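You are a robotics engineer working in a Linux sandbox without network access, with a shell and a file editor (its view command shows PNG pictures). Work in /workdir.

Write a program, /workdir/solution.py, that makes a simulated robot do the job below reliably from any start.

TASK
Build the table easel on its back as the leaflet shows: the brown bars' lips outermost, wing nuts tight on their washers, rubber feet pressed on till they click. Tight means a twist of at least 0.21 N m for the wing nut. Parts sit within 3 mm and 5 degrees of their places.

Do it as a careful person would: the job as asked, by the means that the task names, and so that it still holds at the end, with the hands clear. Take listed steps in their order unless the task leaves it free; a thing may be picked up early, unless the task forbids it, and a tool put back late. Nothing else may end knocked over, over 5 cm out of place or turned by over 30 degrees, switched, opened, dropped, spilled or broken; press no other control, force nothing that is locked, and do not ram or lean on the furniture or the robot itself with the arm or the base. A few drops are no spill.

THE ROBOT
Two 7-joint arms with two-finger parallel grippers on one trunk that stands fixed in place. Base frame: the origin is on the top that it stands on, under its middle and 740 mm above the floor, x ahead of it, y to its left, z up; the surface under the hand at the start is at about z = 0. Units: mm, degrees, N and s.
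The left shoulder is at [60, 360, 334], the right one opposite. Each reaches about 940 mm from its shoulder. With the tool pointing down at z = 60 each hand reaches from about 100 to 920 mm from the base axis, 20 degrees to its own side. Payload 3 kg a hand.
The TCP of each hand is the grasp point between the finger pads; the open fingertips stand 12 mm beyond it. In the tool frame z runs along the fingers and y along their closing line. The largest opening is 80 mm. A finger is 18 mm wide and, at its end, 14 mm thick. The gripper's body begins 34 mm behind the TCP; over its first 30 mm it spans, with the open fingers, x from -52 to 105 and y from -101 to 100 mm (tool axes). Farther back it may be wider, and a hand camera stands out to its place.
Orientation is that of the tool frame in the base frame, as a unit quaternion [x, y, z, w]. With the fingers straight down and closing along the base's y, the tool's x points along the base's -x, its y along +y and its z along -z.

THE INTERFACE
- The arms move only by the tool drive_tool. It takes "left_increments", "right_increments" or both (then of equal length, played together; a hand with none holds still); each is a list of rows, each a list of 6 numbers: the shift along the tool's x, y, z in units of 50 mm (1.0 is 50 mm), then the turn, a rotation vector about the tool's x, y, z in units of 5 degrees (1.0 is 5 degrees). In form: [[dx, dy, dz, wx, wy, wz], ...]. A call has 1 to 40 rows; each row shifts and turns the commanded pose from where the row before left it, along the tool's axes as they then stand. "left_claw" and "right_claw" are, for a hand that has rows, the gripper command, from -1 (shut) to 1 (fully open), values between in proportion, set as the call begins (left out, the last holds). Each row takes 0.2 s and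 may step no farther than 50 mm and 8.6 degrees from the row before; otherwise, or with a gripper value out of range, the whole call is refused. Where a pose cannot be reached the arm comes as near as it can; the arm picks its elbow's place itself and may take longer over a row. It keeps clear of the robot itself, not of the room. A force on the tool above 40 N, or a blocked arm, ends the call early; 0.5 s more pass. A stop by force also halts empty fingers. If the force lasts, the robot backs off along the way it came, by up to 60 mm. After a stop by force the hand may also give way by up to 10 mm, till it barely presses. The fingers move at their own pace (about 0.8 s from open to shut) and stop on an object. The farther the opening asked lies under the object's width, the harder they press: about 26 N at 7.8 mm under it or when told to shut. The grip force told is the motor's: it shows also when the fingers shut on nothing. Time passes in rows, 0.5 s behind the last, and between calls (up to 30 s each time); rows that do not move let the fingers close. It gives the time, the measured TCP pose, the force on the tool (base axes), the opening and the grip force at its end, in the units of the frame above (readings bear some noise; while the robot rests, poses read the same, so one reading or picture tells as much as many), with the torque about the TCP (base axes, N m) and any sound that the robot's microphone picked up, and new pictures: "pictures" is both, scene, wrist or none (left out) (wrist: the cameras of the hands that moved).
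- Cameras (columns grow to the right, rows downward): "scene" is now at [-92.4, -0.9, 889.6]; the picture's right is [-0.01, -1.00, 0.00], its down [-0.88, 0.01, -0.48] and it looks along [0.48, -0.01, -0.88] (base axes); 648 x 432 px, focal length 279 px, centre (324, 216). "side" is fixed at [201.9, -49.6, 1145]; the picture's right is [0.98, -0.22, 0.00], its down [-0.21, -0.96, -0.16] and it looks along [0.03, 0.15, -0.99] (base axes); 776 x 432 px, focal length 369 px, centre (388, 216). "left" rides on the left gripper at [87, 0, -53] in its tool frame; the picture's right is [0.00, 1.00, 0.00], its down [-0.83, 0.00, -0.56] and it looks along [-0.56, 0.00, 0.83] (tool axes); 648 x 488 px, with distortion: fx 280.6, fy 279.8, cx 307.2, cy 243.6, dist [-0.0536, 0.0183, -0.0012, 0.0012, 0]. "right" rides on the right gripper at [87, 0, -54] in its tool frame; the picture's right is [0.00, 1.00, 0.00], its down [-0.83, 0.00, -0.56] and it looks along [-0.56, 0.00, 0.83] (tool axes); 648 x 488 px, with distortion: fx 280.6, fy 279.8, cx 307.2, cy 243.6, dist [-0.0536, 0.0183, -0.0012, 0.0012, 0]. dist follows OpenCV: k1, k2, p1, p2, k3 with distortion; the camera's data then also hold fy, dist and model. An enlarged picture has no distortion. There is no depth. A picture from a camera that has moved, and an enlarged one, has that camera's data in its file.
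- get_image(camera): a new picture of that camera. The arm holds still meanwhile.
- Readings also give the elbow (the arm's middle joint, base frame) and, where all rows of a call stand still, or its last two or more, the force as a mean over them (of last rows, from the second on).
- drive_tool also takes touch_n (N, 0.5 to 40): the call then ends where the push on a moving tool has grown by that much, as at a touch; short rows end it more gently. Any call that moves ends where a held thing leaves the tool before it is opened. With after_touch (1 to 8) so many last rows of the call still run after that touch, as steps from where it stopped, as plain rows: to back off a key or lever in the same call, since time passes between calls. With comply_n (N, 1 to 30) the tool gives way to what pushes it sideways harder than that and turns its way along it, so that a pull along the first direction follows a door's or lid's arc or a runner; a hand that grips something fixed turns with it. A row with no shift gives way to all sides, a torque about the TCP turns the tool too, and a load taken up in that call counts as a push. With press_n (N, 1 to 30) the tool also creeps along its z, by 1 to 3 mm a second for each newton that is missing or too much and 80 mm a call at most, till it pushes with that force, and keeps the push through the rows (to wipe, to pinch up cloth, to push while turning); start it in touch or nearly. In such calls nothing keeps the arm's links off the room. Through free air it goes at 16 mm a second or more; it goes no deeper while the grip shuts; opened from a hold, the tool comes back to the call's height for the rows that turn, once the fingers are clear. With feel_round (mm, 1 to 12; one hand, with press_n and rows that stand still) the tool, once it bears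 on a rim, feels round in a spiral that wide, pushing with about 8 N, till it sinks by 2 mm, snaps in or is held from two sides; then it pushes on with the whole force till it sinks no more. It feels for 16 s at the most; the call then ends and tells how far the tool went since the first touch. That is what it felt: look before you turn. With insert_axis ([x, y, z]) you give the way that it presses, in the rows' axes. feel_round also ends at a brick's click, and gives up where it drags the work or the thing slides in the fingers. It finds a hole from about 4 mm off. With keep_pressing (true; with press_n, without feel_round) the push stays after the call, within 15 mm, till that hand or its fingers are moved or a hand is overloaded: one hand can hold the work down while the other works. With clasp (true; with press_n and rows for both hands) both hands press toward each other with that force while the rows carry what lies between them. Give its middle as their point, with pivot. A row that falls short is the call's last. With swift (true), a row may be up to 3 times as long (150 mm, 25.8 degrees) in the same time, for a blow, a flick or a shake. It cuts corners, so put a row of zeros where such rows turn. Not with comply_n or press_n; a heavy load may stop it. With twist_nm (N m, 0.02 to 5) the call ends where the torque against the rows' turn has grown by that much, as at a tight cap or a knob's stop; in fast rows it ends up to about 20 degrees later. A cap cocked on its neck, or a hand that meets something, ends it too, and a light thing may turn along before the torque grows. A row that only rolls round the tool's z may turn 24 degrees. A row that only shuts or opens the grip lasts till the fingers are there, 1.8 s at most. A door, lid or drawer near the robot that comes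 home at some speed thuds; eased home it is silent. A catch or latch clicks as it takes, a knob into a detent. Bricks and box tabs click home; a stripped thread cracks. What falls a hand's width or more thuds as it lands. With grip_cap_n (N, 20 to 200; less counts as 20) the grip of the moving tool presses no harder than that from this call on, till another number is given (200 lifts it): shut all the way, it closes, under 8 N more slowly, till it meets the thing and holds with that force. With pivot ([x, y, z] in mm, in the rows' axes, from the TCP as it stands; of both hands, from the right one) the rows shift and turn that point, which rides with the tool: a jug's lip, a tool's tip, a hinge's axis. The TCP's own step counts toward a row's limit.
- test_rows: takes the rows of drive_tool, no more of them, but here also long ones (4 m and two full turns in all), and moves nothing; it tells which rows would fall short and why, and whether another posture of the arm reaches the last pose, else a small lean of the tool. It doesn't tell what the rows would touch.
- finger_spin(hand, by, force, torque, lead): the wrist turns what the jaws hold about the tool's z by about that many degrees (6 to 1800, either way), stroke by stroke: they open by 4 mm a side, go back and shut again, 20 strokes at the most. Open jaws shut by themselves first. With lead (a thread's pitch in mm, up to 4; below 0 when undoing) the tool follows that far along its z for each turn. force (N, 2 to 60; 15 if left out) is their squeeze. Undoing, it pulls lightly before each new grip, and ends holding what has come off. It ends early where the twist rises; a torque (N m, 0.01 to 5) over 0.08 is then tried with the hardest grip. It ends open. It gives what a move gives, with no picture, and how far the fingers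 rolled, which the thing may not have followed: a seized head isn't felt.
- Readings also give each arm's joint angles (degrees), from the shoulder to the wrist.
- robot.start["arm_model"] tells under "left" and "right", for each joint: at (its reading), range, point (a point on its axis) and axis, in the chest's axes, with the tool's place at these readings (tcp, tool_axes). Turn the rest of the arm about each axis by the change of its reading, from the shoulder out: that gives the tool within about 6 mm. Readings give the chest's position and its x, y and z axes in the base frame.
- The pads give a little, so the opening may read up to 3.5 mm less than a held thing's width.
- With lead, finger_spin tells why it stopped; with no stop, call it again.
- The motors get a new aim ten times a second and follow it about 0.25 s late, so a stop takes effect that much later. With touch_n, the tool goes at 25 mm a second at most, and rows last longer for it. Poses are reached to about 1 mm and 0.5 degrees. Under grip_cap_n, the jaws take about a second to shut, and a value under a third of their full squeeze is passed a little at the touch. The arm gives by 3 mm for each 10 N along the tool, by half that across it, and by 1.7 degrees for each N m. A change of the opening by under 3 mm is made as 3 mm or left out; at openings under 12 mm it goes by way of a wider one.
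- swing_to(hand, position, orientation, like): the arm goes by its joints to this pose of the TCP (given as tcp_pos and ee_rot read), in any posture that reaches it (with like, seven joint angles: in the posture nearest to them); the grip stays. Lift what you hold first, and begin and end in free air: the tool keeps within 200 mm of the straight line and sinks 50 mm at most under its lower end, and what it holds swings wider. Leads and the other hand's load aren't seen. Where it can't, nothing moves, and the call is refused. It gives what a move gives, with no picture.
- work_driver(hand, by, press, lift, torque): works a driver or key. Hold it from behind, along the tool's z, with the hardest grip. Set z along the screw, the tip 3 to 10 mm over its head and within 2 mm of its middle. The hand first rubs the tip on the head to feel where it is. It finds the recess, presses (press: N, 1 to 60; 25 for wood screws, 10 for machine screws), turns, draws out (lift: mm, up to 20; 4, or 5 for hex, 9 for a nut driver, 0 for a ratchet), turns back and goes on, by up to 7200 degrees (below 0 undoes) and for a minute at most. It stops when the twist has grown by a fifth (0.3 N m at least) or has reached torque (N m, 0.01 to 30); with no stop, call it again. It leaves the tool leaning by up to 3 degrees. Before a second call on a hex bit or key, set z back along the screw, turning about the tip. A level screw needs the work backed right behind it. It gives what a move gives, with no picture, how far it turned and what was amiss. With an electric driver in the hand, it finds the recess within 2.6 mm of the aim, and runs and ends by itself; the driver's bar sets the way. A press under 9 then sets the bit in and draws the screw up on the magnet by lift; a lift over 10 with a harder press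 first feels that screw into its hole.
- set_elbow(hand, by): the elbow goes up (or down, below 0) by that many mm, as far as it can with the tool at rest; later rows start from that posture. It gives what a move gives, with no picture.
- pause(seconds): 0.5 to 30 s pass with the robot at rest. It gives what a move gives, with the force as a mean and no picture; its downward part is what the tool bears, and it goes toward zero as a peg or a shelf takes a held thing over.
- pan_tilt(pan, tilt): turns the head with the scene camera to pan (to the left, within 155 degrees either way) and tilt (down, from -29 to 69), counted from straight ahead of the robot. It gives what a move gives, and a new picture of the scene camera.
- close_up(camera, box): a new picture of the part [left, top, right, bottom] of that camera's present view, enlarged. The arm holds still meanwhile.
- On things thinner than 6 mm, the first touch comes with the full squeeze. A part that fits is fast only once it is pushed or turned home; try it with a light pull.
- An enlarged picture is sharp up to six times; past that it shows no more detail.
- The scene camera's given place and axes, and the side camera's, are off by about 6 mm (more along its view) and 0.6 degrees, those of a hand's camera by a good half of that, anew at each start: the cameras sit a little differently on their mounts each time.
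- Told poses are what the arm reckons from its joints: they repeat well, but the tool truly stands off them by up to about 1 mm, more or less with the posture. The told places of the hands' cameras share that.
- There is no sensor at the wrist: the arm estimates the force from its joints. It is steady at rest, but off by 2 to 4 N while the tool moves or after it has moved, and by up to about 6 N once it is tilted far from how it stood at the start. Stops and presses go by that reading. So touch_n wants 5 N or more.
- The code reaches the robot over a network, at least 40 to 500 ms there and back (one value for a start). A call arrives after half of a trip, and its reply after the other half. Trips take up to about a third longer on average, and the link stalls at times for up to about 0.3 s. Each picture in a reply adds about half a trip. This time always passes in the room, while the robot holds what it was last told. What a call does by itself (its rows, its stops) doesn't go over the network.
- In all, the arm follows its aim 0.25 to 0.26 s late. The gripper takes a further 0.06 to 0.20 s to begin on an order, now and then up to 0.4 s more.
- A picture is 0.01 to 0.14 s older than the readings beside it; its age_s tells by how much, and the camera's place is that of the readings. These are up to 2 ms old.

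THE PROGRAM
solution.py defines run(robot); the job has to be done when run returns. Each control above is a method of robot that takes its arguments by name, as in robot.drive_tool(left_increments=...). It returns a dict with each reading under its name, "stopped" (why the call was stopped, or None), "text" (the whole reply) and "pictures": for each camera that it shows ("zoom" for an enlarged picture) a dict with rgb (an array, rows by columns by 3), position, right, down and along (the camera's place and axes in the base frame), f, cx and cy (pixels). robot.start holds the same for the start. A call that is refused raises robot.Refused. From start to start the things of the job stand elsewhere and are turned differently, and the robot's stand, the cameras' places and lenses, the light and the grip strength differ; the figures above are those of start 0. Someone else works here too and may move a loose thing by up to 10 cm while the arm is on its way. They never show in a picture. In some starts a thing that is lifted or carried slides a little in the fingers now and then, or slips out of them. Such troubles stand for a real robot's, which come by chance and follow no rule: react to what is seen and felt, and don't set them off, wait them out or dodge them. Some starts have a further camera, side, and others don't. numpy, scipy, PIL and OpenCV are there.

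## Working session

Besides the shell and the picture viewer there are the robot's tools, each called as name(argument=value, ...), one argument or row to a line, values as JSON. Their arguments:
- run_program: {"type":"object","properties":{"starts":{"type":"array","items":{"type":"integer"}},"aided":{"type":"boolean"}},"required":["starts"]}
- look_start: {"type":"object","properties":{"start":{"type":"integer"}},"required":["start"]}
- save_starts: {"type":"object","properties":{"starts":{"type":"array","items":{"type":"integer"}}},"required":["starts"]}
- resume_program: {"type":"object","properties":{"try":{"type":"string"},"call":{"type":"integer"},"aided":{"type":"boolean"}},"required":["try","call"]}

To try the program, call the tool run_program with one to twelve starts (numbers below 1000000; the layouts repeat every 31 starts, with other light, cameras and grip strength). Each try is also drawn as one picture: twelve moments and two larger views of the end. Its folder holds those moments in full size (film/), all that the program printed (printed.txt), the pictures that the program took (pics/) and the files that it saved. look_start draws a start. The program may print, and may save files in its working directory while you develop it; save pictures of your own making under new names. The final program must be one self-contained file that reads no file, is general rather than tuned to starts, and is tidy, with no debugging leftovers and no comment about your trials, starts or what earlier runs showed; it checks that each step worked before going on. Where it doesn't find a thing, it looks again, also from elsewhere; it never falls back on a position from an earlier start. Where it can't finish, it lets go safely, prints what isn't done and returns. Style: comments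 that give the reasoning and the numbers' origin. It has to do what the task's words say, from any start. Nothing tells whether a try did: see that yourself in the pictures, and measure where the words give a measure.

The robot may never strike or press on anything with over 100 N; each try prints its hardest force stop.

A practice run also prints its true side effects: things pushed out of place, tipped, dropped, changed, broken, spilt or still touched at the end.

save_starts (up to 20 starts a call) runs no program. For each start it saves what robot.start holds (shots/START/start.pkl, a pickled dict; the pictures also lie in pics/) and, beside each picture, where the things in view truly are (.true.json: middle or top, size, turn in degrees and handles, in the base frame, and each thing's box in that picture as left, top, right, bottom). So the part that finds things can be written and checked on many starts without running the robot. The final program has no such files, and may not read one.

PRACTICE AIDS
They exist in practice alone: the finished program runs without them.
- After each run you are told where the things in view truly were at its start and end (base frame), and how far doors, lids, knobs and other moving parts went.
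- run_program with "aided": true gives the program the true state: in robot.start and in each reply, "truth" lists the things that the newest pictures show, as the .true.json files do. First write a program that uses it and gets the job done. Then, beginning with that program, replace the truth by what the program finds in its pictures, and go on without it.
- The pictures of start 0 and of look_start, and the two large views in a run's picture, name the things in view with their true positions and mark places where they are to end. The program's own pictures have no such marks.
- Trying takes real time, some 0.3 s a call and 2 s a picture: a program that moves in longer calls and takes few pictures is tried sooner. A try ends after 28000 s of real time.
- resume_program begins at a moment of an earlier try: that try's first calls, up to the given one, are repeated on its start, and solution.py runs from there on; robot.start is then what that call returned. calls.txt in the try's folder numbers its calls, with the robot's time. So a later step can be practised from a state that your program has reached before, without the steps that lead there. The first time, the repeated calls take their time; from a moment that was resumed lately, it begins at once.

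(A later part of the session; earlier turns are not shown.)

```bash
cd /workdir; cat src/f_move.py
```

```text
# ---------------------------------------------------------------- moving and looking

CRUISE = 12         # headroom for a hand and its load on the way
LOW = 76            # at this height they clear every loose part, wherever it may have been moved to
EMPTY = 0.5         # fingers that are less open than this hold nothing; a nut's wing, the thinnest hold, is 3 mm thick
CHANCE = np.random.default_rng(0)


def joint_line(a, b, step):
    """Postures on the straight way from a to b, b included, no farther apart than step."""
    return np.linspace(a, b, int(abs(b - a).max() / step) + 2)[1:]


def rows_through(aims):
    """The rows, in drive_tool's units, that lead from each of these poses to the next."""
    return (np.array([untwist(inv(A) @ B) for A, B in zip(aims, aims[1:])]) / (50, 50, 50, 5, 5, 5)).round(7).tolist()


class Router:
    """Finds ways for a hand and its load, while the other arm stands still in the posture beside."""

    def __init__(self, space, hand, opening, load, beside):
        self.space, self.hand, self.load, self.beside = space, hand, load, beside
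        self.cloud = np.zeros((0, 3)) if load is None else carry(load.T, load.shape.cloud[::1 + len(load.shape.cloud) // 200])
        self.points = np.vstack([hand_points(5 * int(np.ceil(opening / 5))), self.cloud])
        self.robot = np.vstack([POST, np.c_[arm_balls(link_frames(OTHER[hand], beside))[0], BALL_AT[:, 3]]])

    def admits(self, path, slack=0):
        return self.space.admits(self.hand, path, self.beside, 4 + slack).all()

    def clear(self, path, headroom=CRUISE):
        """Whether the arm, its hand and its load are clear in all these postures."""
        if not self.admits(path):
            return False
        poses = link_frames(self.hand, path)[:, 7]
        if self.load is not None:
            placed = np.array([carry(T, self.cloud[::2]) for T in poses])
            apart = np.minimum(gap(placed, np.zeros(placed.shape[1]), self.robot[:, :3], self.robot[:, 3]), self.space.off_tall(placed).min(1))
            if apart.min() < min(14, apart[0] - 2, apart[-1] - 2):      # it may well have lain nearer than that
                return False
            if self.load.kind == "frame" and max(lean(T @ self.load.T) for T in poses) > 20:     # parts lie loose on it
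                return False
        return self.space.headroom(poses, self.points, 3).min() > headroom

    def can_follow(self, q, plan):
        path = glide(self.hand, q, plan.poses[1:])
        return (self.admits(path, plan.slack - 4) and (awkwardness(path) + shakiness(path)).max() < plan.cost + 1
                and (plan.mate is None or arms_apart(OTHER[self.hand], plan.mate, path[-1]) > 50))

    @staticmethod
    def ways(start, goal, count):
        """Poses between start and goal: straight, then by detours drawn at random; the hand turns either way round."""
        least = wrap(heading(goal[:, 1]) - heading(start[:, 1]))
        tilt = untwist(inv(start) @ turn("z", -least) @ goal) * (0, 0, 0, 1, 1, 1)
        for index in range(count):
            spin = least - 360 * np.sign(least) * (index % 2 and abs(least) > 30)
            via, shares = (start + goal)[:3, 3] / 2, [0.5]
            if index > 1:
                via = CHANCE.uniform(220, 380), CHANCE.normal(via[1], 60 + abs(goal - start)[1, 3] / 4), via[2]
                shares = np.linspace(*np.sort(CHANCE.uniform(-0.4, 1.4, 2)).clip(0, 1), 3)
            yield [flat(*via, share * spin) @ shift(*-start[:3, 3]) @ start @ twist(share * tilt) for share in shares]

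    def by_rows(self, q, start, plan, levels):
        """The ways up, across at one of these levels and down to the plan's first pose, for rows from the posture q."""
        goal = plan.poses[0]
        for level in levels:
            up = glide(self.hand, q, [at_least(start, level)])
            for way in self.ways(start, goal, 4 if self.load is None else 24) if self.admits(up, 6) else ():
                across = [at_least(T, level) for T in (*way, goal)]
                over = glide(self.hand, up[-1], across)
                if awkwardness(over).max() < max(plan.cost, awkwardness(q)) + 3 and self.clear(over):
                    last = glide(self.hand, over[-1], [goal])
                    if self.admits(last, plan.slack) and self.can_follow(last[-1], plan):
                        yield [at_least(start, level), *across, goal]

    def aloft(self, q, T):
        """Poses from T out into free air, where swings begin and end, and the posture there.

        The robot's own planner wants more room from its body than rows need.
        """
        for slack, out, level in itertools.product((-28, 0), (0, 50, 100), (LOW + 24, LOW)):
            poses = [at_least(T, LOW), shift(*out * outward(T)) @ at_least(T, level)]
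            path = glide(self.hand, q, poses)
            if self.admits(path, 6) and self.admits(path[-1], slack) and self.clear(path[-1:], CRUISE - 4):
                return poses, path[-1]
        return [T], q

    def by_joints(self, start, goal, direct, ceiling):
        """Postures that lead from start to goal with the tool under ceiling, up to two of them drawn at random; or None."""
        def link(a, b):
            path = joint_line(a, b, 3)
            heights = link_frames(self.hand, path)[:, 7, 2, 3]
            return LOW - 10 < heights.min() and heights.max() < ceiling and (len(path) < 3 or self.clear(path[1:-1], CRUISE - 4))

        ceiling = max(ceiling, link_frames(self.hand, [start, goal])[:, 7, 2, 3].max() + 30)
        if direct and link(start, goal):
            return [goal]
        from_start, to_goal = [], []
        for spread in np.linspace(10, 45, 400):
            via = start + CHANCE.random() * (goal - start) + CHANCE.normal(0, spread, 7)
            T = link_frames(self.hand, via)[0, 7]
            via = glide(self.hand, via, [raised(T, np.clip(T[2, 3], LOW + 24, ceiling - 50) - T[2, 3])])[-1]
            if awkwardness(via) > 12 or not self.clear(via[None]):
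                continue
            leaves, arrives = link(start, via), link(via, goal)
            if leaves and arrives:
                return [via, goal]
            for first, second in [(via, end) for end in to_goal[-6:] if leaves] + [(end, via) for end in from_start[-6:] if arrives]:
                if link(first, second):
                    return [first, second, goal]
            if leaves:
                from_start.append(via)
            if arrives:
                to_goal.append(via)
        return None


class Link:
    """The robot, with its newest readings."""

    def __init__(self, robot):
        self.robot, self.reading, self.still = robot, robot.start, True
        self.arms = {hand: Arm(self, hand) for hand in HANDS}

    def call(self, control, **arguments):
        try:
            self.reading = getattr(self.robot, control)(**arguments)
        except self.robot.Refused as refusal:
            raise Trouble(f"the robot refused {control}") from refusal
        self.still = control == "pause"
        return self.reading

    def settle(self):
        """An arm creeps on by about 1 mm after its move's reply; wait that out before measuring."""
        if not self.still:
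            self.call("pause", seconds=0.6)


class Arm:
    """One arm. Rows go on from the pose last commanded, so that pose is kept here as aim."""

    def __init__(self, link, hand):
        self.link, self.hand = link, hand
        self.aim = self.pose
        self.load = None            # the Part that it carries, with its pose in the tool frame
        self.anchored = False       # whether it holds the easel for the other hand
        self.lens = link.reading["pictures"][hand]
        self.mount = MOUNT          # where its camera sits
        self.mat = None             # the mat's colour in that camera

    @property
    def other(self):
        return self.link.arms[OTHER[self.hand]]

    def read(self, name):
        return np.array(self.link.reading[f"{self.hand}_{name}"], float)

    @property
    def pose(self):
        T = shift(*self.read("tcp_pos"))
        T[:3, :3] = Rotation.from_quat(self.read("ee_rot")).as_matrix()
        return T

    @property
    def q(self):
        return SIGN[self.hand] * self.read("joint angles") + ZERO[self.hand]

    @property
    def opening(self):
        return float(self.read("opening"))

    def go(self, *poses, step=35, angle=8, opening=None, wait=0, rest=0, **options):
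        """Rows through these poses, between wait and rest rows that stand still. Gives why they ended early, if they did."""
        aims = [self.aim] * (1 + wait)
        for T in poses:
            if abs(T - aims[-1]).max() > 1e-4:
                aims += between(aims[-1], T, step, angle)
        aims += aims[-1:] * rest
        if opening is not None:
            options[f"{self.hand}_claw"] = opening / 40 - 1
        for first in range(0, len(aims) - 1, 40):
            part = aims[first:first + 41]
            options[f"{self.hand}_increments"] = rows_through(part)
            reply = self.link.call("drive_tool", **options)
            self.aim, self.link.still = part[-1], rest > 1
            if self.judge(reply, part[-1][:3, 3] - part[0][:3, 3], "touch_n" in options):
                return reply["stopped"]
        return None

    def passes(self, *poses):
        """Whether the robot's own guard and its joints' ends would let rows through these poses pass."""
        aims = [self.aim]
        for T in poses:
            aims += between(aims[-1], T, 150, 45)
        with suppress(self.link.robot.Refused):     # only a very long way is refused, and it will tell by itself
            return "fall short" not in self.link.robot.test_rows(**{f"{self.hand}_increments": rows_through(aims)})["text"]
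        return True

    def judge(self, reply, way=None, feeling=False):
        """Keep aim true after a call, and raise Trouble if it ended in a way that wasn't asked for."""
        why = reply["stopped"] or ""
        short = not why and "out of reach" in reply["text"] and norm(untwist(inv(self.aim) @ self.pose)) > 4
        if "on the row's line" in why and norm(way) > 0.1:
            way = way / norm(way)
            self.aim = shift(*way * (way @ (self.pose - self.aim)[:3, 3])) @ self.aim
        elif why or short:
            self.aim = self.pose
        if self.load is not None and ("left the tool" in why or self.opening < EMPTY):
            self.load = None
            raise Trouble("a part slipped out of the fingers", self.pose[:3, 3])
        if short or "blocked" in why or ("passed its limit" in why and not feeling):
            raise Stuck(f"the {self.hand} arm fell short or met something")
        return bool(why)

    def resync(self):
        """In free air the tool keeps within 0.8 mm and 0.4 degrees of its aim; any more is an error of aim."""
        miss = untwist(inv(self.aim) @ self.pose)
        if norm(miss[:3]) > 1.2 or norm(miss[3:]) > 0.6:
            self.aim = self.pose

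    def grip(self, opening):
        self.go(rest=1, opening=opening)

    def rise(self, by, **options):
        self.go(raised(self.aim, by), **options)

    def sink(self, T, force=6, step=4):
        """Go to T gently; tells whether a touch ended the move."""
        return self.go(T, step=step, touch_n=force) is not None

    def centre(self, T, way=(0, 0, 1)):
        """Go to T and work off the 0.7 mm by which the joints' friction leaves the tool beside a line along way."""
        self.go(T, step=12, rest=2)
        for _ in range(2):
            miss = np.cross(way, np.cross((T - self.pose)[:3, 3], way))
            if norm(miss) < 0.35:
                break
            self.go(shift(*0.6 * miss) @ self.aim, rest=2)

    def feel_in(self, way, force=8):
        """Let the robot feel for a hole that the load has just missed, pressing along this way."""
        self.go(rest=3, feel_round=5, press_n=force, insert_axis=(self.aim[:3, :3].T @ way).tolist())
        self.aim = self.pose

    def let_go(self, room=14):
        self.load, self.anchored = None, False
        self.grip(min(self.opening + room, 80))

    def measure_load(self, view, give, reaches, slides=()):
        """How the load truly sits in the fingers, and the support for that; slides are the slips to reckon with."""
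        view.hide(None)
        expected = view.tool @ self.load.T  #DBG
        shape = self.load.shape
        if self.load.kind == "foot":        # rubber is squeezed flat between the pads, and bulges along them
            squeeze = min((self.opening + 1.2) / 18, 1)
            shape = Shape([(shape.solids[0] * (2 - squeeze, squeeze, 1), shape.colour)])

        def fitted(slips):
            # A nut can turn till its wings touch the pads.
            poses = [view.tool @ twist(slip) @ self.load.T @ turn("z", yaw)
                     for slip in slips for yaw in ((0, 12, -12) if self.load.kind == "nut" else (0,))]
            return max((fit(view, shape, T, np.array(give, float), reaches, T[:3, :3]) for T in poses), key=lambda find: find[1])

        best = fitted([np.zeros(6)])
        # What has slid past the fingertips, 12 mm beyond the TCP, would have fallen.
        slides = [slip for slip in slides if slip[2] == 0 or carry(twist(slip) @ self.load.T, shape.corners)[:, 2].min() < 11]
        if best[1] < 0.7 and slides:
            # Among many tries one fits a little better by chance, so a slide has to fit clearly better.
            slid = fitted(slides)
            best = slid if slid[1] > best[1] + 0.2 else best
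        note("in hand", self.load.kind, untwist(inv(expected) @ best[0]), "%.2f" % best[1])  #DBG
        tag(view, "in hand", kind=self.load.kind, T0=expected, T1=best[0], score=best[1], count=len(self.load.shape.solids))  #DBG
        return inv(view.tool) @ best[0], best[1]

    def swing(self, q):
        """Go to a posture by the joints, in stages so short that the robot has no cause to leave the straight way."""
        for stage in joint_line(self.q, q, 40):
            T = link_frames(self.hand, stage)[0, 7]
            try:
                reply = self.link.call(
                    "swing_to", hand=self.hand, position=T[:3, 3].tolist(),
                    orientation=Rotation.from_matrix(T[:3, :3]).as_quat().tolist(),
                    like=((stage - ZERO[self.hand]) * SIGN[self.hand]).tolist())
            except Trouble:
                return False
            self.aim = T
            self.judge(reply)
        return True

    def router(self, space):
        return Router(space, self.hand, self.opening, self.load, self.other.q)

    def travel(self, space, *plans):
        """Bring the tool to the first pose of one of these plans, in a posture from which the rest can follow. Gives that plan."""
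        if not self.other.anchored:
            self.other.make_way(space, plans[0])
        for remedy in [None] + [self.other.park] * (not self.other.anchored) + [self.ease, self.park]:
            if remedy:
                remedy(space)
            for plan in plans:
                if self.try_travel(space, plan):
                    return plan
        raise Stuck(f"the {self.hand} arm found no way")

    def ease(self, space):
        """Get out of a cramped or stretched posture, by the one of some random steps that does so best."""
        router, steps = self.router(space), []
        headroom = min(CRUISE, space.headroom(self.aim, router.points, -9)[0] - 1)
        for step in CHANCE.normal(0, 50, (30, 3)):
            T = at_least(shift(*step) @ self.aim, max(self.aim[2, 3], LOW))
            path = glide(self.hand, self.q, [T])
            if router.clear(path[-1:]) and space.headroom(between(self.aim, T, 8, 8), router.points, 0).min() > headroom:
                steps.append((awkwardness(path[-1]) + 2 * (not router.admits(path[-1], -28)), len(steps), T))
        T = next((T for *_, T in sorted(steps)[:8] if self.passes(T)), None)
        if T is not None:
            with suppress(Stuck):       # as far as it gets will do
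                self.go(T, step=15)

    def try_travel(self, space, plan):
        """What a hand carries may slip, so a load goes as low as it can."""
        low, high = (LOW, 105, 160), (240, 330, 400)
        with suppress(Stuck):
            return any(self.by_rows(space, plan, levels) or self.by_joints(space, plan, ceiling)
                       for levels, ceiling in ([(low + high, 1000)] if self.load is None else [(low, 200), (high, 1000)]))
        return False

    def by_rows(self, space, plan, levels):
        router = self.router(space)
        for poses in itertools.islice(router.by_rows(self.q, self.aim, plan, levels), 3):
            if self.passes(*poses):
                self.go(*poses)
                self.resync()
                # Rows leave the elbow to the robot; where it matters, a swing then puts it just where it is wanted.
                return plan.mate is None or router.can_follow(self.q, plan)
        return False

    def by_joints(self, space, plan, ceiling):
        router = self.router(space)
        out, (back, goal) = router.aloft(self.q, self.aim)[0], router.aloft(plan.path[0], plan.poses[0])
        if self.passes(*out):
            self.go(*out)
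        for direct in (True, False, False):     # the robot's own planner turns down about one way in fifty
            postures = router.by_joints(self.q, goal, direct, ceiling)
            if postures is None:
                break
            if all(self.swing(q) for q in postures):
                self.go(back[0], plan.poses[0])
                return True
        return False

    def park(self, space):
        """Tells whether the arm got to where it waits."""
        plan = Plan(self.hand, [parked(self.hand)], parked_posture(self.hand)[None], 0.5)
        if norm((self.aim - plan.poses[0])[:3, 3]) < 5 or self.try_travel(space, plan):
            return True
        self.ease(space)
        return self.try_travel(space, plan)

    def make_way(self, space, plan):
        """Park, unless this arm is well away from the other's plan."""
        theirs = np.vstack([np.linspace(self.other.q, plan.path[0], 6), plan.path])
        if arms_apart(plan.hand, theirs, self.q) < 170:
            self.park(space)

    def look(self, point=None, radius=None):
        """A picture of the ball of that radius round point, enlarged up to six times; or the whole view."""
        self.link.settle()
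        size = np.array(self.lens["rgb"].shape[1::-1])
        half, centre = size[0] / 2, size / 2
        if point is not None:
            x, y, z = carry(inv(self.pose @ self.mount), point)
            z = max(z, 20)
            slope = np.array([x, y]) / z
            # A ball looks larger off the lens's axis, and the lens draws it in by 4 % at 45 degrees.
            half = np.clip(self.lens["f"] * radius / z * np.hypot(1, norm(slope)) * 4 / 3, size[0] / 12, half)
            centre = (self.lens["cx"], self.lens["cy"]) + self.lens["f"] * slope * (1 - 0.04 * min(slope @ slope, 1.5))
        half = half * size / size[0]
        centre = np.clip(centre, half, size - half)
        reply = self.link.robot.close_up(camera=self.hand, box=[int(v) for v in np.r_[centre - half, centre + half].round()])
        return View(reply["pictures"]["zoom"], self.read("tcp_pos"), self.opening, self.mount, self.mat, self.load)

    def calibrate(self):
        """Find how the camera sits, from the pads open and nearly shut. Tells whether they were seen well."""
        views = []
        for opening in (80, 24):
            self.go(rest=4, opening=opening)
            views.append(self.look(carry(self.pose, (0, 0, 3)), 45))
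        mount, share = seat_camera(views)
        note("calibrate", self.hand, untwist(inv(MOUNT) @ mount), share)  #DBG
        if share > 0.7:
            self.mount = mount
        return share > 0.7
```

```bash
cd /workdir; cat src/g_bench.py
```

```text
# ---------------------------------------------------------------- what lies where

# Each hand surveys from 400 mm up, over the leaflets. Tilted by 27 degrees at x = 380, its camera sees the table
# from the robot's plinths to the wall; the second row of stations is for what the fingers or a leaflet hid.
STATIONS = [(380, {"left": (560, 330, 100), "right": (-130, -360, -590, -800)}),
            (540, {"right": (-245, -475, -705, -15), "left": (215, 445)})]
LIKELY = 0.55       # a lower score is not taken for a part
CELL = 4
GRID = np.dstack([*np.indices(MAP_SIZE // CELL), np.zeros(MAP_SIZE // CELL)]) * CELL + (*MAP_CORNER + CELL / 2, 0)
ROBOT_FEET = [lathe([(r + 2, 0), (r + 2, z + r)], shift(x, y)) for x, y, z, r in np.vstack([PLINTHS, POST[:2]])]
LEVELS = (0, BOARD_TOP, PLY, FRAME_TOP, FRAME_TOP + PLY, BAR_TOP)      # on which a small part can lie


def bears(beds, point, within):
    """Whether the map of heights beds has this point's level somewhere so near to it."""
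    return (abs(beds.height(point + lathe([(within, 0), (within / 3, 0)], sides=8)) - point[2]) < 1.5).any()


def footprint(solids, grow=0, size=GRID.shape[:2]):
    return stencil(size, [(corners[:, :2] - MAP_CORNER) / CELL - 0.5 for corners in solids], grow)


def chart(mat, parts, sights):
    """The lasting obstacles, and the mask of the table, from the cells where the mat and where parts were seen.

    sights lists, for each picture, the camera's place and the cells in view.
    """
    labels, _ = ndimage.label(cv2.morphologyEx(mat, cv2.MORPH_OPEN, disc(4)))
    wide = np.isin(labels, 1 + np.flatnonzero(np.bincount(labels.ravel())[1:] > 1500))
    table = stencil(mat.shape, [np.argwhere(wide)])
    far, left = GRID[table > 0].max(0)[:2]
    tall = [np.array([(-1, 0, 0, far)]), np.array([(0, -1, 0, left)])]      # the walls, a little beyond the mat

    # A leaflet is a rectangle without mat that has mat before it and beside it.
    covered, size = 1 - mat, (120, 150)
    origin = shift(*MAP_CORNER + (35 * CELL, 75 * CELL))
    for _ in range(3):
        found = []
        for yaw in range(-30, 31, 2):
            T = origin @ turn("z", yaw)
            inside = footprint([carry(T, TENT)], size=size)
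            beside = footprint([carry(T, block(-14, 90, -224, 224, 0, 0))], size=size) > inside
            score, at = slide(np.pad(covered, ((0, 0), (0, 75)), constant_values=1), inside, beside)
            found.append((score, shift(*at * CELL) @ T))
        score, T = max(found, key=lambda find: find[0])
        note("tent", round(score, 2), T[:2, 3], heading(T[:, 0]))  #DBG
        if score < 0.68:
            break
        tall.append(ConvexHull(carry(T, TENT)).equations)
        covered[footprint([carry(T, TENT)], 3) > 0] = 0
    # Whatever else hides the mat, the robot's own feet aside, is taken to be about as high as it is wide.
    # That does not go for cells that no picture showed, as behind a leaflet.
    clutter = covered & cv2.erode(table, disc(2)) & ~parts & ~footprint(ROBOT_FEET, 8)
    cells = np.nonzero(clutter)
    clutter[cells] = np.any([in_view[cells] & ~np.any([hidden(eye, GRID[cells], faces - (0, 0, 0, 15)) for faces in tall[2:]], 0)
                             for eye, in_view in sights], 0)
    heights = np.zeros(mat.shape, np.uint8)
    for radius, height in ((0, 22), (4, 60), (7, 150), (23, 255)):
        heights[cv2.dilate(cv2.erode(clutter, disc(radius)), disc(1.4 * radius + 1)) > 0] = height
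    return Space(heights.repeat(CELL, 0).repeat(CELL, 1), tall).plus(ROBOT_FEET), table.repeat(CELL, 0).repeat(CELL, 1)


class Part:
    def __init__(self, kind, shape, T, score=1.0):
        self.kind, self.shape, self.T, self.score = kind, shape, T, score

    def at(self, T):
        return Part(self.kind, self.shape, T, self.score)

    @property
    def middle(self):
        return carry(self.T, self.shape.middle)

    @property
    def solids(self):
        return self.shape.at(self.T)

    @property
    def floor(self):
        return carry(self.T, self.shape.corners)[:, 2].min()

    @property
    def rolled(self):
        """Whether this is a stick that does not lie on its broad side."""
        return self.kind in STICKS and abs(roll_of(self.T)) > 25

    @property
    def sure(self):
        """True parts score from 0.78, shiny ones and a half-built easel from 0.68; a paint pan up to 0.72 as a foot."""
        return self.score > (0.66 if self.kind in ("washer", "nut") or self.shape is not SHAPES[self.kind] else 0.76)

    def pieces(self, *inks):
        return [solid for solid, ink in zip(self.solids, self.shape.inks) if ink in inks]


class Bench:
    """What is known of the table: the lasting obstacles and the loose parts."""

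    def __init__(self, link):
        self.arms = link.arms
        self.parts, self.kit = [], dict(KIT)    # kit counts what should lie about
        self.shapes = dict(SHAPES)              # the frame's grows as the easel is built
        self.table, self.board_way = None, np.zeros(2)
        self.mat_seen, self.parts_seen = np.zeros((2, *GRID.shape[:2]), np.uint8)
        self.sights = []
        # Till the first survey, anything ahead may be as tall as a leaflet.
        self.room = Space().plus([np.array(block(350, 850, -1100, 1100, 0, 255))])

    def of_kind(self, kind):
        return [part for part in self.parts if part.kind == kind]

    def lacks(self, kind):
        return sum(part.sure for part in self.of_kind(kind)) < self.kit.get(kind, 0)

    def solids(self, without=()):
        return [solid for part in self.parts if part not in without for solid in part.solids]

    def space(self, *without):
        return self.room.plus(self.solids(without))

    def on_table(self, points):
        cells = np.clip((points[:, :2] - MAP_CORNER).astype(int), 0, MAP_SIZE - 1)
        return self.table[cells[:, 0], cells[:, 1]].all()

    def supports(self, view, point, kind, beds):
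        """Where a part that shows at this point may rest; a small one on its perch, or on any of the levels in beds."""
        def at(level):
            return view.ground(view.project(point), level + SHAPES[kind].middle[2]) - (0, 0, SHAPES[kind].middle[2])

        if kind not in SMALL:
            return [np.r_[point[:2], 0]]
        if kind == "washer" and any(norm(carry(board.T, PERCHES) - at(PERCH_TOP)).min() < 10 for board in self.of_kind("board")):
            return [at(PERCH_TOP)]
        return [at(level) for level in LEVELS if bears(beds, at(level), 12)] or [at(0)]

    def make_out(self, view, shapes, point, reach, others):
        """The Part of one of these shapes that a close view shows near point, among the other parts; or None."""
        def sighted(rest):
            seen = identify(view, shapes, rest, reach, beds)
            # Seen from one side, a small part fits about as well at a level where nothing is under it.
            afloat = seen.kind in SMALL and rest[2] in LEVELS and not bears(beds, (*carry(seen.T, shapes[seen.kind].middle)[:2], rest[2]), 4)
            return seen._replace(score=seen.score - 0.2 * afloat)

        kind, solids = next(iter(shapes)), [solid for part in others for solid in part.pieces("wood", "board")]
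        beds = Space().plus(solids, 0)
        view.known = [solid for part in others if part.kind in WOOD for solid in part.solids]
        if kind in SMALL:
            view.screens = [ConvexHull(solid).equations + (0, 0, 0, 0.5) for solid in solids
                            if norm(np.clip(point, solid.min(0), solid.max(0)) - point) < 60]
        seen = max(map(sighted, self.supports(view, point, kind, beds)), key=lambda seen: seen.score)
        tag(view, "clue", kinds=list(shapes), point=point, reach=reach, kind=seen.kind, T0=seen.T, T1=seen.T, score=seen.score, count=len(self.shapes["frame"].solids))  #DBG
        note("seen", list(shapes), np.round(point), round(reach), seen.kind, round(seen.score, 2), *([] if seen.T is None else [round(lean(seen.T)), seen.T[:3, 3], round(heading(seen.T[:, 2]))]), level=1 if seen.score > 0.4 else 2)  #DBG
        if seen.score < LIKELY:
            return None
        T = seen.T
        if seen.kind == "board":
            # The board's outline is the same end for end; the washers show on which side the perches are.
            def washers(T):
                spots = carry(T, PERCHES[:, None] + [(6, 0, 1.6), (-6, 0, 1.6)])
                return sample(view.inked("grey"), view.project(spots)).sum() + 0.3 * T[:2, 0] @ self.board_way
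            T = max((T, T @ turn("z", 180)), key=washers)
            self.board_way = T[:2, 0]
        elif seen.kind == "washer":
            T = flat(*T[:3, 3], heading(self.board_way))
        return Part(seen.kind, self.shapes[seen.kind], T, seen.score)

    def candidates(self, ink, radius, least):
        """The shapes, by kind, that a blob of this ink and radius may show at least this share of."""
        return {kind: shape for kind, shape in self.shapes.items()
                if shape.colour == ink and (self.lacks(kind) or kind == "foot")
                and (least if kind in STICKS else 0.45) < radius / shape.radius < (2.2 if kind in WOOD else 1.9)}

    def scan(self, arm, within, least):
        """Take in the whole view, and look closely at each unknown blob within that far to the side."""
        view, tried = arm.look(), []
        if arm.mat is None:
            arm.mat = view.mat = mat_colour(view.rgb)
            if arm.mat is None:
                return
        tag(view, "station")  #DBG
        for _ in range(40):
            sure = [part for part in self.parts if part.sure]
            beds = [solid for part in sure for solid in part.pieces("wood", "pale")]
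            known = [solid for part in sure if part.kind != "board" for solid in part.pieces(None, "hole", "steel", "grey", "brass", "black")]
            # A small part that has fallen may lie on wood.
            strays = [SHAPES[kind].colour for kind in SMALL if self.lacks(kind) and self.table is not None]
            for ink, blob in clues(view, known, beds, strays):
                outline = view.ground(np.argwhere(blob)[:, ::-1], 10)
                centre, radius = cv2.minEnclosingCircle(outline[:, :2].astype(np.float32))
                # The height of a small part is not known before the board is.
                shapes = self.candidates(ink, radius, least) if ink in ("board", "wood") or least < 0.5 or not self.lacks("board") else None
                if shapes and abs(centre[1] - view.T[1, 3]) < within and all(norm(np.subtract(centre, c)) > 3 for c in tried):
                    break
            else:
                break
            tried.append(centre)
            unseen = max(max(shape.radius for shape in shapes.values()) - radius, 0)
            close = arm.look((*centre, 10), radius + 15 + unseen)
            close.blob = outline
            part = self.make_out(close, shapes, (*centre, 10), 8 + max(radius / 2, unseen), sure)
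            if part and (part.sure or not view.paint(beds)[blob > 0].any()):
                rivals = [other for other in self.parts if other.shape.colour == part.shape.colour
                          and norm(other.middle - part.middle) < max(10, 0 if other.sure else part.shape.radius / 3)]
                if all(part.score > other.score for other in rivals):
                    self.parts = [other for other in self.parts if other not in rivals] + [part]
        pixels = view.project(GRID)
        in_view = view.inside(pixels) & (sample(view.paint(view.hiders, 5), pixels) == 0)
        self.sights.append((view.T[:3, 3], in_view))
        self.mat_seen |= (sample(cv2.erode(view.inked("mat"), disc(1)), pixels) > 0.5) & in_view
        self.parts_seen |= footprint([solid for part in self.parts if part.sure for solid in part.solids], 4)

    def redraw(self):
        self.room, self.table = chart(self.mat_seen, self.parts_seen | footprint(self.solids(), 4), self.sights)

    def survey(self):
        """Look over the whole table afresh, till the kit is complete."""
        space = self.space()
        self.parts, self.sights, self.mat_seen[:], self.parts_seen[:] = [], [], 0, 0
        for arm in self.arms.values():
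            arm.go(at_least(arm.aim, 400))
        for row, (x, stations) in enumerate(STATIONS):
            for hand, y in [(hand, y) for hand in stations for y in stations[hand]]:
                # Stations at the right end are left out where no mat has been seen so far out.
                on_table = y > -500 or self.mat_seen[GRID[..., 1] < y + 100].sum() > 100
                plan = on_table and (row == 0 or any(map(self.lacks, KIT))) and space.plan(hand, [down((x, y, 400), 180, 27)])
                if plan:
                    arm = self.arms[hand]
                    arm.travel(space, plan)
                    if arm.mount is MOUNT:
                        arm.calibrate()
                    self.scan(arm, 260, 0.25 if row else 0.5)
            self.redraw()
            space = self.space()
            if not any(map(self.lacks, KIT)):
                break

    def overlook(self, point, heights):
        """Bring an empty hand to where its camera looks down on a point. Gives that arm, or None."""
        space = self.space()
        hands = sorted((hand for hand in HANDS if self.arms[hand].load is None), key=lambda hand: norm(SHOULDER[hand] - point))
        poses = [down((x, point[1], z), 180, 27) for z in heights for x in (point[0] + 60, 380)]
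        plan = next(filter(None, (space.plan(hand, [T]) for T in poses if space.takes(raised(T, -CRUISE), 80) for hand in hands)), None)
        if plan:
            self.arms[plan.hand].travel(space, plan)
            self.arms[plan.hand].grip(80)
        return plan and self.arms[plan.hand]

    def search(self, point):
        """Look again from above at everything within 150 mm of this point, and from elsewhere if something is missing."""
        stale = [part for part in self.parts if norm((part.middle - point)[:2]) < 150]
        held = [arm.load.kind for arm in self.arms.values() if arm.load]
        for step in ((0, 0, 0), (70, 110, 0), (70, -110, 0)):
            arm = self.overlook(np.add(point, step), (260, 330, 400))
            if arm:
                self.parts = [part for part in self.parts if part not in stale or part.kind == "frame"]
                for frame in set(stale) & set(self.parts):
                    with suppress(Trouble):     # it is then dropped, and the scan finds it
                        self.measure(arm, frame)
                stale = []
                self.scan(arm, 400, 0.25)
                if not any(self.lacks(kind) for kind in KIT if kind not in held):
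                    break
        self.redraw()

    def measure(self, arm, part, view=None):
        """Look again where a part lies. Raises Trouble if it is gone."""
        view = view or arm.look(part.middle, part.shape.radius + 15)
        others = [other for other in self.parts if other is not part and other.sure]
        seen = None if part.kind in WOOD else self.make_out(view, {part.kind: part.shape}, part.middle, 15, others)
        T, support = refine(view, part.shape, part.T, np.array([10, 10, 0, 0, 0, 3.0]))
        if part.kind in WOOD:
            # Shadows and a grazing view cost the easel up to half of its edges; a wrong fit would also have moved it.
            least = 0.7 if part.kind in STICKS else 0.42 if norm(untwist(inv(part.T) @ T)) < 4 else 0.56
            tag(view, "locate", kind=part.kind, T0=part.T, T1=T, score=support, count=len(part.shape.solids))  #DBG
            note("locate", part.kind, "%.2f" % support, carry(T, part.shape.middle) - part.middle)  #DBG
            seen = (Part(part.kind, part.shape, T, max(part.score, 0.8)) if support > least
                    else self.make_out(view, {part.kind: part.shape}, part.middle, 15, others))
        elif support > 0.7 and seen and seen.score < part.score - 0.05 and abs(lean(seen.T) - lean(part.T)) > 20:
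            seen = part.at(T)       # a poorer view does not overrule how it was seen to lie
        if not seen or (part.kind == "foot" and not seen.sure):
            self.parts.remove(part)
            raise Trouble(f"the {part.kind} was not where it had been", part.middle)
        part.T, part.score = seen.T, seen.score

    def locate(self, arm, part, view=None):
        """As measure, and raises Trouble if the plans made for the part are void."""
        before = part.at(part.T)
        self.measure(arm, part, view)
        if norm(part.middle - before.middle) > 15 or abs(lean(part.T) - lean(before.T)) > 20:
            raise Trouble(f"the {part.kind} had been moved")
```

```bash
cd /workdir; cat src/h_grasp.py
```

```text
# ---------------------------------------------------------------- grasps

# held is the part's pose in the tool frame; width is the opening that the fingers should stop at.
# Only a firm grasp places the part in the fingers well enough to fit it.
Grasp = namedtuple("Grasp", "tool held opening width cost firm")
# Close to the table the hand can tilt this far before its camera or its body touches.
TILT_RANGE = (-36, 55)
TILTS = (0, 20, -20, 36, -36, 54)
# Where each piece of wood may be taken, along its x and nearest to its balance first, and its width there.
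WOOD_GRIPS = {"frame": ((0, -25, 25), 22), "mast": ((20, -15, 55, 100, -55), 20), "leg": ((-15, 15, -45, 45, -70), 18),
              "ledge": ((0, 30, -30, 62, -62), 24), "bar": ((0, 20, -20), 24)}


def tip_depth(tilt):
    """How far the fingertips' lowest corner is under the TCP."""
    return 12 * np.cos(np.radians(tilt)) + 9 * abs(np.sin(np.radians(tilt)))


def pinch(point, tips, yaw, tilt):
    """The tool over point, with the fingertips' lowest corner at the height tips.

    Past a tilt of 37 degrees that corner would lie ahead of the point, so the tool stands back.
    """
    back = max(0, 12 * np.sin(np.radians(tilt)) - 9 * np.cos(np.radians(tilt)))
    return flat(*point[:2], tips + tip_depth(tilt), yaw) @ down((-back, 0, 0), 0, tilt)


def squared_to(T, tool):
    """The pose of a round part, turned about its own axis so that its y lies along the closing line."""
    return T @ turn("z", heading(T[:3, :3].T @ tool[:3, 1]) - 90)


def shows_hole(shape, held):
    """Whether the hand's camera looks into one of a held stick's holes, by which it tells where the stick sits."""
    T = inv(MOUNT) @ held
    return any(abs(y) < 0.7 * z and -T[:3, 2] @ (x, y, z) > 0.6 * norm((x, y, z)) for x, y, z in carry(T, shape.holes))


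def pinches(part):
    """(tool, the part's pose, width, cost) for each way to take a part as it lies."""
    T, floor = part.T, part.floor
    if part.kind in WOOD:
        spots, width = WOOD_GRIPS[part.kind]
        for (rank, x), yaw, tilt in itertools.product(enumerate(spots), () if part.rolled else (0, 180), TILTS):
            tool = pinch((x, 0), 2, yaw, tilt)
            blind = part.kind in STICKS and not shows_hole(part.shape, inv(tool))
            yield T @ tool, T, width, 0.4 * rank + (tilt / 22) ** 2 + 2.5 * blind
    elif part.kind == "washer":
        # The fingers close along the row of perches, and reach 3 mm under the washer if there is room.
        perched = floor > BOARD_TOP + 4
        for yaw, tilt in itertools.product(range(0, 360, 30), (0, 12, -12, 24, -24, 36, -36) if perched else (0,)):
            tool = pinch(part.middle, floor - (3 + abs(tilt) / 12) * perched, heading(T[:, 0]) + yaw, tilt)
            yield tool, squared_to(T, tool), 17, 2 * abs(np.cos(np.radians(yaw))) * perched + abs(tilt) / 8
    elif part.kind == "nut" and abs(T[2, 1]) < 0.55:
        # By the boss, with the wings between the pads.
        boss = carry(T, (0, 0, NUT_BOSS / 2))
        for side, tilt in itertools.product((90, -90), TILTS):
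            tool = pinch(boss, max(boss[2] - 2, floor + 1), heading(T[:, 1]) + side, tilt)
            yield tool, T, 12, np.degrees(np.arccos(np.clip(-tool[:3, 2] @ T[:3, 2], -1, 1))) / 10
    elif part.kind == "nut":
        # A nut on its side is taken by the wings' tips, with the fingers square to the wings.
        for tilt in (-28, -36, -20):
            yield pinch(carry(T, (0, 0, 13)), floor, heading(T[:, 2]), tilt), T, 31, abs(tilt + 28) / 8
    elif 45 < lean(T) < 135:
        # A lying foot: the pads stay 4 mm behind its mouth, so as to stay off the leg's shoulder.
        for tilt in TILTS:
            ahead = 9 * np.cos(np.radians(tilt)) + 12 * max(np.sin(np.radians(tilt)), 0)
            tool = pinch(carry(T, (0, 0, 4 + ahead)), floor + 2, heading(-T[:, 2]), tilt)
            yield tool, squared_to(T, tool), 16, abs(tilt - 30) / 20
    else:
        # A standing foot is taken with the hand tilted fully one way, so that it lies level at full tilt the other way.
        for yaw, tilt in itertools.product(range(0, 360, 30), TILTS):
            tool = pinch(part.middle, floor + 4.5, yaw, tilt)
            yield tool, squared_to(T, tool), 16, abs(tilt) / 40


def makeshifts(part):
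    """As pinches, for a part in a cramped place or on its side: holds that will do to bring it out into the open."""
    T, shape = part.T, part.shape
    # A hold is a point of the part, the hand's yaw against it, the fingertips' height over its floor, and a cost.
    holds = []
    if part.kind in STICKS:
        holds = [(shape.middle + (share * (shape.radius - 12), 0, 0), yaw, 2, 2 * abs(share))
                 for share in np.linspace(-1, 1, 9) for yaw in (0, 180)]
        if part.kind in ("ledge", "bar") and not part.rolled:       # by its lip
            lip = {"ledge": (0, 20, -20, 38, -38), "bar": (0,)}[part.kind]
            holds += [((x, 8, 0), yaw, PLY + 2, 1 + abs(x) / 20) for x in lip for yaw in (0, 180) + (90, 270) * (part.kind == "bar")]
    elif part.kind in ("nut", "foot"):
        # From any side; a part that stands may also be taken high up, with the fingertips over the board's edge.
        holds = [(shape.middle, yaw, lift, (yaw % 90 > 0) + lift / 10)
                 for yaw in range(0, 360, 15) for lift in (1, BOARD_TOP + 2)[:1 + (abs(T[2, 2]) > 0.95)]]
    for point, yaw, lift, cost in holds:
        way = flat(*carry(T, point)[:2], 0, heading(T[:, 0 if abs(T[2, 0]) < 0.5 else 1]) + yaw)
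        slab = carry(inv(way) @ T, shape.cloud)
        slab = slab[abs(slab[:, 0]) < 9.5]              # what comes between the pads
        tips = slab[:, 2].min() + lift
        across = slab[slab[:, 2] > tips + 2, 1]
        # The hand can also stand back from a small part, and take it with one edge of its pads or a nut by one wing;
        # or it can stand aside, and draw the part in as it shuts.
        stances = [(0, 0)]
        if part.kind in SMALL:
            stances += [(5, 0), (-5, 0), (0, 12), (0, -12), (0, 22), (0, -22)]
        if part.kind == "nut" and T[2, 2] > 0.95 and (yaw + 15) % 180 <= 30:
            stances += [(11, 0), (-11, 0), (15, 0), (-15, 0)]
        for (back, aside), tilt in itertools.product(stances if len(across) else (), TILTS):
            tool = pinch(carry(way, (back, (across.min() + across.max()) / 2 + aside, 0)), tips, heading(way[:, 0]), tilt)
            yield (tool, shift(*aside * way[:3, 1]) @ T, max(round(np.ptp(across)), 6) + 2 * abs(aside),
                   cost + abs(tilt) / 25 + abs(back) / 3 + abs(aside) / 2 + (np.ptp(across) < 6))


def grasps(part, space, firm=True):
    """The ways to take a part that there is room for, plainest first; with the fingers well open if they can be."""
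    found = []
    for tool, T, width, cost in (pinches if firm else makeshifts)(part):
        room = next((room for room in (16, 9) if width + room <= 80 and space.takes(raised(tool, 1), width + room)), None)
        if room:
            found.append(Grasp(tool, inv(tool) @ T, width + room, width, cost + (16 - room) / 5, firm))
    return sorted(found, key=lambda grasp: grasp.cost)


@lru_cache(None)
def sample_loads(kind):
    """How a part that lies in its plain way will sit in the hand, to plan for steps ahead."""
    if kind is None:
        return [None]
    part = Part(kind, SHAPES[kind], shift(z=PERCH_TOP * (kind == "washer")))
    tilts = (-36, 54) if kind == "foot" else (0, 0) if kind in WOOD else (0,)
    found = grasps(part, Space())
    return [part.at([grasp.held for grasp in found if abs(grasp.tool[2, 0] - np.sin(np.radians(tilt))) < 0.01][index * (tilt == 0)])
            for index, tilt in enumerate(tilts)]


def landing(load, T):
    """The tool's pose that sets its load down as at T, as nearly as the hand can tilt; None if the load would topple."""
    wanted = T @ inv(load.T)
    yaw = heading(wanted[:, 1]) + 90
    along = flat(0, 0, 0, yaw)[:3, 0]
    tilt = np.clip(np.degrees(np.arctan2(wanted[:3, 2] @ along, -wanted[2, 2])), *TILT_RANGE)
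    tool = down((0, 0, 0), yaw, tilt)
    part = load.at(tool @ load.T)
    # A nut rights itself from 47 degrees, where its weight passes over the boss's rim.
    if norm(untwist(inv(T) @ part.T)[3:]) > (40 if load.kind == "nut" else 12):
        return None
    lowest = min(carry(part.T, part.shape.corners)[:, 2].min(), -tip_depth(tilt))
    return shift(*(load.at(T).middle - part.middle)[:2], -lowest) @ tool


def preferred(options, good, most):
    """The first good one among so many options, or else the very first; None if there is none."""
    first = None
    for option in itertools.islice(options, most):
        if good(option):
            return option
        first = first or option
    return first


Pick = namedtuple("Pick", "part grasp plan cost")


class Handler:
    """Takes parts up and sets them down, with whichever hand can."""

    def __init__(self, link, bench):
        self.arms, self.bench = link.arms, bench
        self.tries = 0          # how often the step in hand has failed
        self.barred = []        # the picks that have failed since the last one that worked

    def whim(self):
        """A random addition to a plan's cost, so that what keeps failing is tried in other ways."""
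        return CHANCE.random() * 1.5 * self.tries

    def picks(self, part, useful=lambda hand, load: True, space=None, firm=True):
        """The picks that there is room for and that an arm can reach, plainest first."""
        space = space or self.bench.space()
        hands = sorted(HANDS, key=lambda hand: norm(SHOULDER[hand] - part.middle))
        for slack, grasp, hand in itertools.product((0,) if firm else (0, 6), grasps(part, space, firm)[:300], hands):
            tool = grasp.tool
            if any(pick.plan.hand == hand and norm(untwist(inv(tool) @ pick.grasp.tool) / (1, 1, 1, 2, 2, 2)) < 12 for pick in self.barred):
                continue
            # From the hover the camera sees the part past the fingertips; a lowered camera needs more height.
            ways = [[raised(tool, 100 if part.kind in WOOD or tool[2, 0] < -0.1 else 52), tool]]
            # Close to its own base an arm has no room to hover, and comes in from farther out.
            outside = shift(*70 * outward(tool)) @ raised(tool, 100)
            if not firm and space.takes(raised(outside, -50), grasp.opening):
                ways.append([outside, raised(tool, 56), tool])
            if useful(hand, part.at(grasp.held)):
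                plan = next(filter(None, (space.plan(hand, poses, slack=slack) for poses in ways)), None)
                if plan:
                    yield Pick(part, grasp, plan, grasp.cost + plan.cost + slack / 2)

    def close_on(self, arm, tool, least, most, floor=0):
        """Lower the open fingers to tool and shut them on something of a width in that range."""
        # Where the fingertips have to go right down to what the part lies on, they feel for it.
        skim = abs(carry(tool, hand_points(0))[:, 2].min() - floor) < 0.8
        arm.sink(raised(tool, -4 * skim), 7, 4)
        if arm.pose[2, 3] > tool[2, 3] + 2.5:
            raise Trouble("something was in the fingers' way", tool[:3, 3])
        if skim:
            arm.aim = arm.pose
            arm.rise(0.5)
        arm.grip(0)
        note("grip", arm.opening, least, most, (arm.pose - tool)[:3, 3])  #DBG
        if not least < arm.opening < most:
            raise Trouble("the fingers did not close on the part as they should", tool[:3, 3])

    def take(self, pick):
        """Carry out a pick; gives the arm, with the part lifted."""
        def unlike(grasp):
            return norm(untwist(inv(pick.grasp.tool) @ grasp.tool)) + abs(grasp.opening - pick.grasp.opening) / 4

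        part, arm = pick.part, self.arms[pick.plan.hand]
        self.barred.append(pick)
        arm.travel(self.bench.space(), pick.plan)
        arm.grip(pick.grasp.opening)
        self.bench.locate(arm, part)
        grasp = min(grasps(part, self.bench.space(), pick.grasp.firm), key=unlike, default=None)
        if not grasp or unlike(grasp) > 20:
            raise Trouble(f"the {part.kind} lies otherwise than it seemed")
        bend = [raised(grasp.tool, 56)] * (len(pick.plan.poses) > 2)
        if not arm.passes(*bend, grasp.tool):
            raise Stuck(f"the {arm.hand} arm cannot get at the {part.kind}")
        arm.go(*bend, raised(grasp.tool, 30), opening=grasp.opening)
        self.close_on(arm, grasp.tool, grasp.width - 3.5 if grasp.firm else EMPTY, grasp.width + 3.5, part.floor)
        # The fingers centre and square the part; only the tool's misses along x and z remain.
        miss = (inv(arm.pose) @ grasp.tool)[:3, 3]
        arm.load = part.at(shift(miss[0], 0, miss[2]) @ grasp.held)
        if part.kind in WOOD:
            # Wood that someone has moved along its length since the last look fills the fingers just the same.
            held, support = arm.measure_load(arm.look(carry(arm.pose, (30, 0, 0)), 300), (10, 3, 1, 1, 1.5, 2), (5, 3, 1.5, 0.8))
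            if support < 0.45:
                arm.load = None
                raise Trouble(f"the {part.kind} does not sit in the fingers as it should", part.middle)
            arm.load.T = held
        self.bench.parts.remove(part)
        self.barred.clear()
        away = bend + pick.plan.poses[:1] if bend else [at_least(arm.aim, LOW)]
        arm.go(*[raised(arm.aim, by) for by in (6, 13, 22)], *away, step=20)
        return arm

    def hold(self, frame, *plans):
        """Grip one of the easel's sticks at the last pose of one of these plans, and stay there."""
        arm = self.arms[plans[0].hand]
        grip = inv(frame.T) @ arm.travel(self.bench.space(), *plans).poses[-1]
        arm.grip(34)
        self.bench.locate(arm, frame)
        arm.go(raised(frame.T @ grip, 30))
        self.close_on(arm, frame.T @ grip, 15, 22)
        arm.anchored = True
        return arm

    @staticmethod
    def stays_low(space, pick, plan):
        """Whether plain rows, low over the table, lead from a pick to a plan."""
        hand, grasp = plan.hand, pick.grasp
        router = Router(space, hand, grasp.width, pick.part.at(grasp.held), parked_posture(OTHER[hand]))
        return any(router.by_rows(pick.plan.path[-1], grasp.tool, plan, (LOW, 105)))

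    def drop_plan(self, space, hand, load, T):
        tool = landing(load, T)
        if tool is not None and space.takes(raised(tool, 1), 50):
            return space.plan(hand, [at_least(raised(tool, 40), LOW), tool])
        return None

    def set_down(self, arm, plan, T):
        """Lower an arm's load till it touches, let go, and look how it has come to lie."""
        arm.travel(self.bench.space(), plan)
        tool, part = plan.poses[-1], arm.load.at(T)
        arm.go(raised(tool, 36))
        # A load that hangs askew touches early; some more push brings it level, or at least no harm.
        if arm.sink(raised(tool, 6), 7):
            arm.sink(tool, 10, 2)
        else:
            arm.sink(raised(tool, -4), 6, 1.7)
        note("set down", part.kind, (arm.pose - tool)[:3, 3])  #DBG
        arm.aim = arm.pose
        arm.let_go()
        self.bench.parts.append(part)
        arm.go(at_least(raised(arm.aim, 40), LOW + 20), step=15)
        self.bench.measure(arm, part)

    def free_poses(self, part, near, rests=None):
        """Poses on the mat with room for a part and the fingers round it, nearest to a point first."""
        space = self.bench.space(part)
        rests = [part.shape.resting(rest) for rest in rests or [np.eye(4)] + [turn("y", 87), turn("y", -87)] * (part.kind == "foot")]
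        ring = np.vstack([carry(rests[0], part.shape.cloud) * (1, 1, 0) + step for step in lathe([(28, 0)], sides=8)])
        spots = np.array(list(itertools.product(range(210, 470, 40), range(-800, 600, 40)))) + CHANCE.uniform(-20, 20, 2)
        for spot_xy, yaw in itertools.product(spots[norm(spots - near[:2]).argsort()], range(0, 360, 45)):
            T = flat(*spot_xy, 0, yaw)
            if self.bench.on_table(carry(T, ring)) and space.headroom(T, ring)[0] >= 0:
                yield from (T @ rest for rest in rests)

    def move(self, part, poses, wanted=lambda T: True):
        """Move a part to the first of these poses that is wanted and that a hand can bring it to. Tells whether it did."""
        def lands(_, load):
            return any(landing(load, T) is not None for T in poses[:3])

        space, poses = self.bench.space(part), list(itertools.islice(poses, 600))
        picks = list(itertools.islice(self.picks(part, lands), 10)) or list(itertools.islice(self.picks(part, lands, firm=False), 10))
        picks.sort(key=lambda pick: pick.cost + self.whim())

        def options():
            for T in poses if picks else ():
                plans = ((pick, self.drop_plan(space, pick.plan.hand, part.at(pick.grasp.held), T), T) for pick in picks)
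                found = list(itertools.islice((option for option in plans if option[1]), 2))
                yield from found if found and wanted(T) else ()

        option = preferred(options(), lambda option: self.stays_low(space, *option[:2]), 10 if part.kind in WOOD else 4)
        if option:
            pick, plan, T = option
            note("move", part.kind, pick.plan.hand, T[:3, 3], heading(T[:, 0]), "" if pick.grasp.firm else "makeshift %d/%d slack %d" % (pick.grasp.width, np.degrees(np.arcsin(pick.grasp.tool[2, 0])), pick.plan.slack))  #DBG
            arm = self.take(pick)
            self.set_down(arm, self.drop_plan(space, arm.hand, arm.load, T) or plan, T)
        return bool(option)

    def put_aside(self, arm):
        """Set down whatever an arm carries, at the nearest free spot: in its plain way, or else as it is held."""
        space = self.bench.space()
        for rests in (None, *[[rest] for rest in RESTS[arm.load.kind][1:]], [turn("x", roll_of(arm.aim @ arm.load.T))]):
            for T in itertools.islice(self.free_poses(arm.load, arm.aim[:3, 3], rests), 400):
                plan = self.drop_plan(space, arm.hand, arm.load, T)
                if plan:
                    return self.set_down(arm, plan, T)
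        raise Trouble("there was no room to set a part down")

    def sweep_plan(self, part):
        """A plan to tip a stick that lies on its side back on its broad side, with the inside of one open finger."""
        space, corners = self.bench.space(part), carry(part.T, part.shape.corners)
        along = flat(0, 0, 0, heading(part.T[:, 0]))
        push = along[:3, 1] * np.sign(roll_of(part.T))
        if space.headroom([shift(*by * push) @ part.T for by in (0, 15, 30)], part.shape.cloud).min() < -1:
            return None
        # The lip of a bar that lies on its outer side would swing up against a finger in the middle.
        clear = {"ledge": 56, "bar": 23}.get(part.kind, 0) * (roll_of(part.T) < 0)
        behind = ((part.middle - corners) @ push).max()
        for x, yaw, tilt, hand in itertools.product(CHANCE.permutation([clear, -clear]), (0, 180), TILTS[:3], HANDS):
            point = part.middle + x * along[:3, 0] + (36 - behind) * push
            start = pinch(point, corners[:, 2].max() - 4, heading(along[:, 0]) + yaw, tilt)
            end = shift(*(2 * behind + 12) * push) @ start
            plan = space.takes(start, 80) and space.takes(end, 80) and space.plan(hand, [raised(start, 90), start, end, raised(end, 70)], 1)
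            if plan:
                return plan
        return None

    def topple(self, part):
        """Tip a stick over, if there is room to. Tells whether there was."""
        plan = self.sweep_plan(part)
        if plan:
            arm, before = self.arms[plan.hand], part.middle
            note("move", "topple " + part.kind, plan.hand, part.middle, roll_of(part.T))  #DBG
            arm.travel(self.bench.space(), plan)
            arm.grip(80)
            self.bench.locate(arm, part)
            _, start, end, above = (shift(*part.middle - before) @ T for T in plan.poses)
            arm.go(raised(start, 25))
            if arm.sink(start, 7) or arm.sink(end, 8):
                raise Trouble("something was in the fingers' way", part.middle)
            arm.go(above, step=15)
            self.bench.search(part.middle)
        return bool(plan)
```

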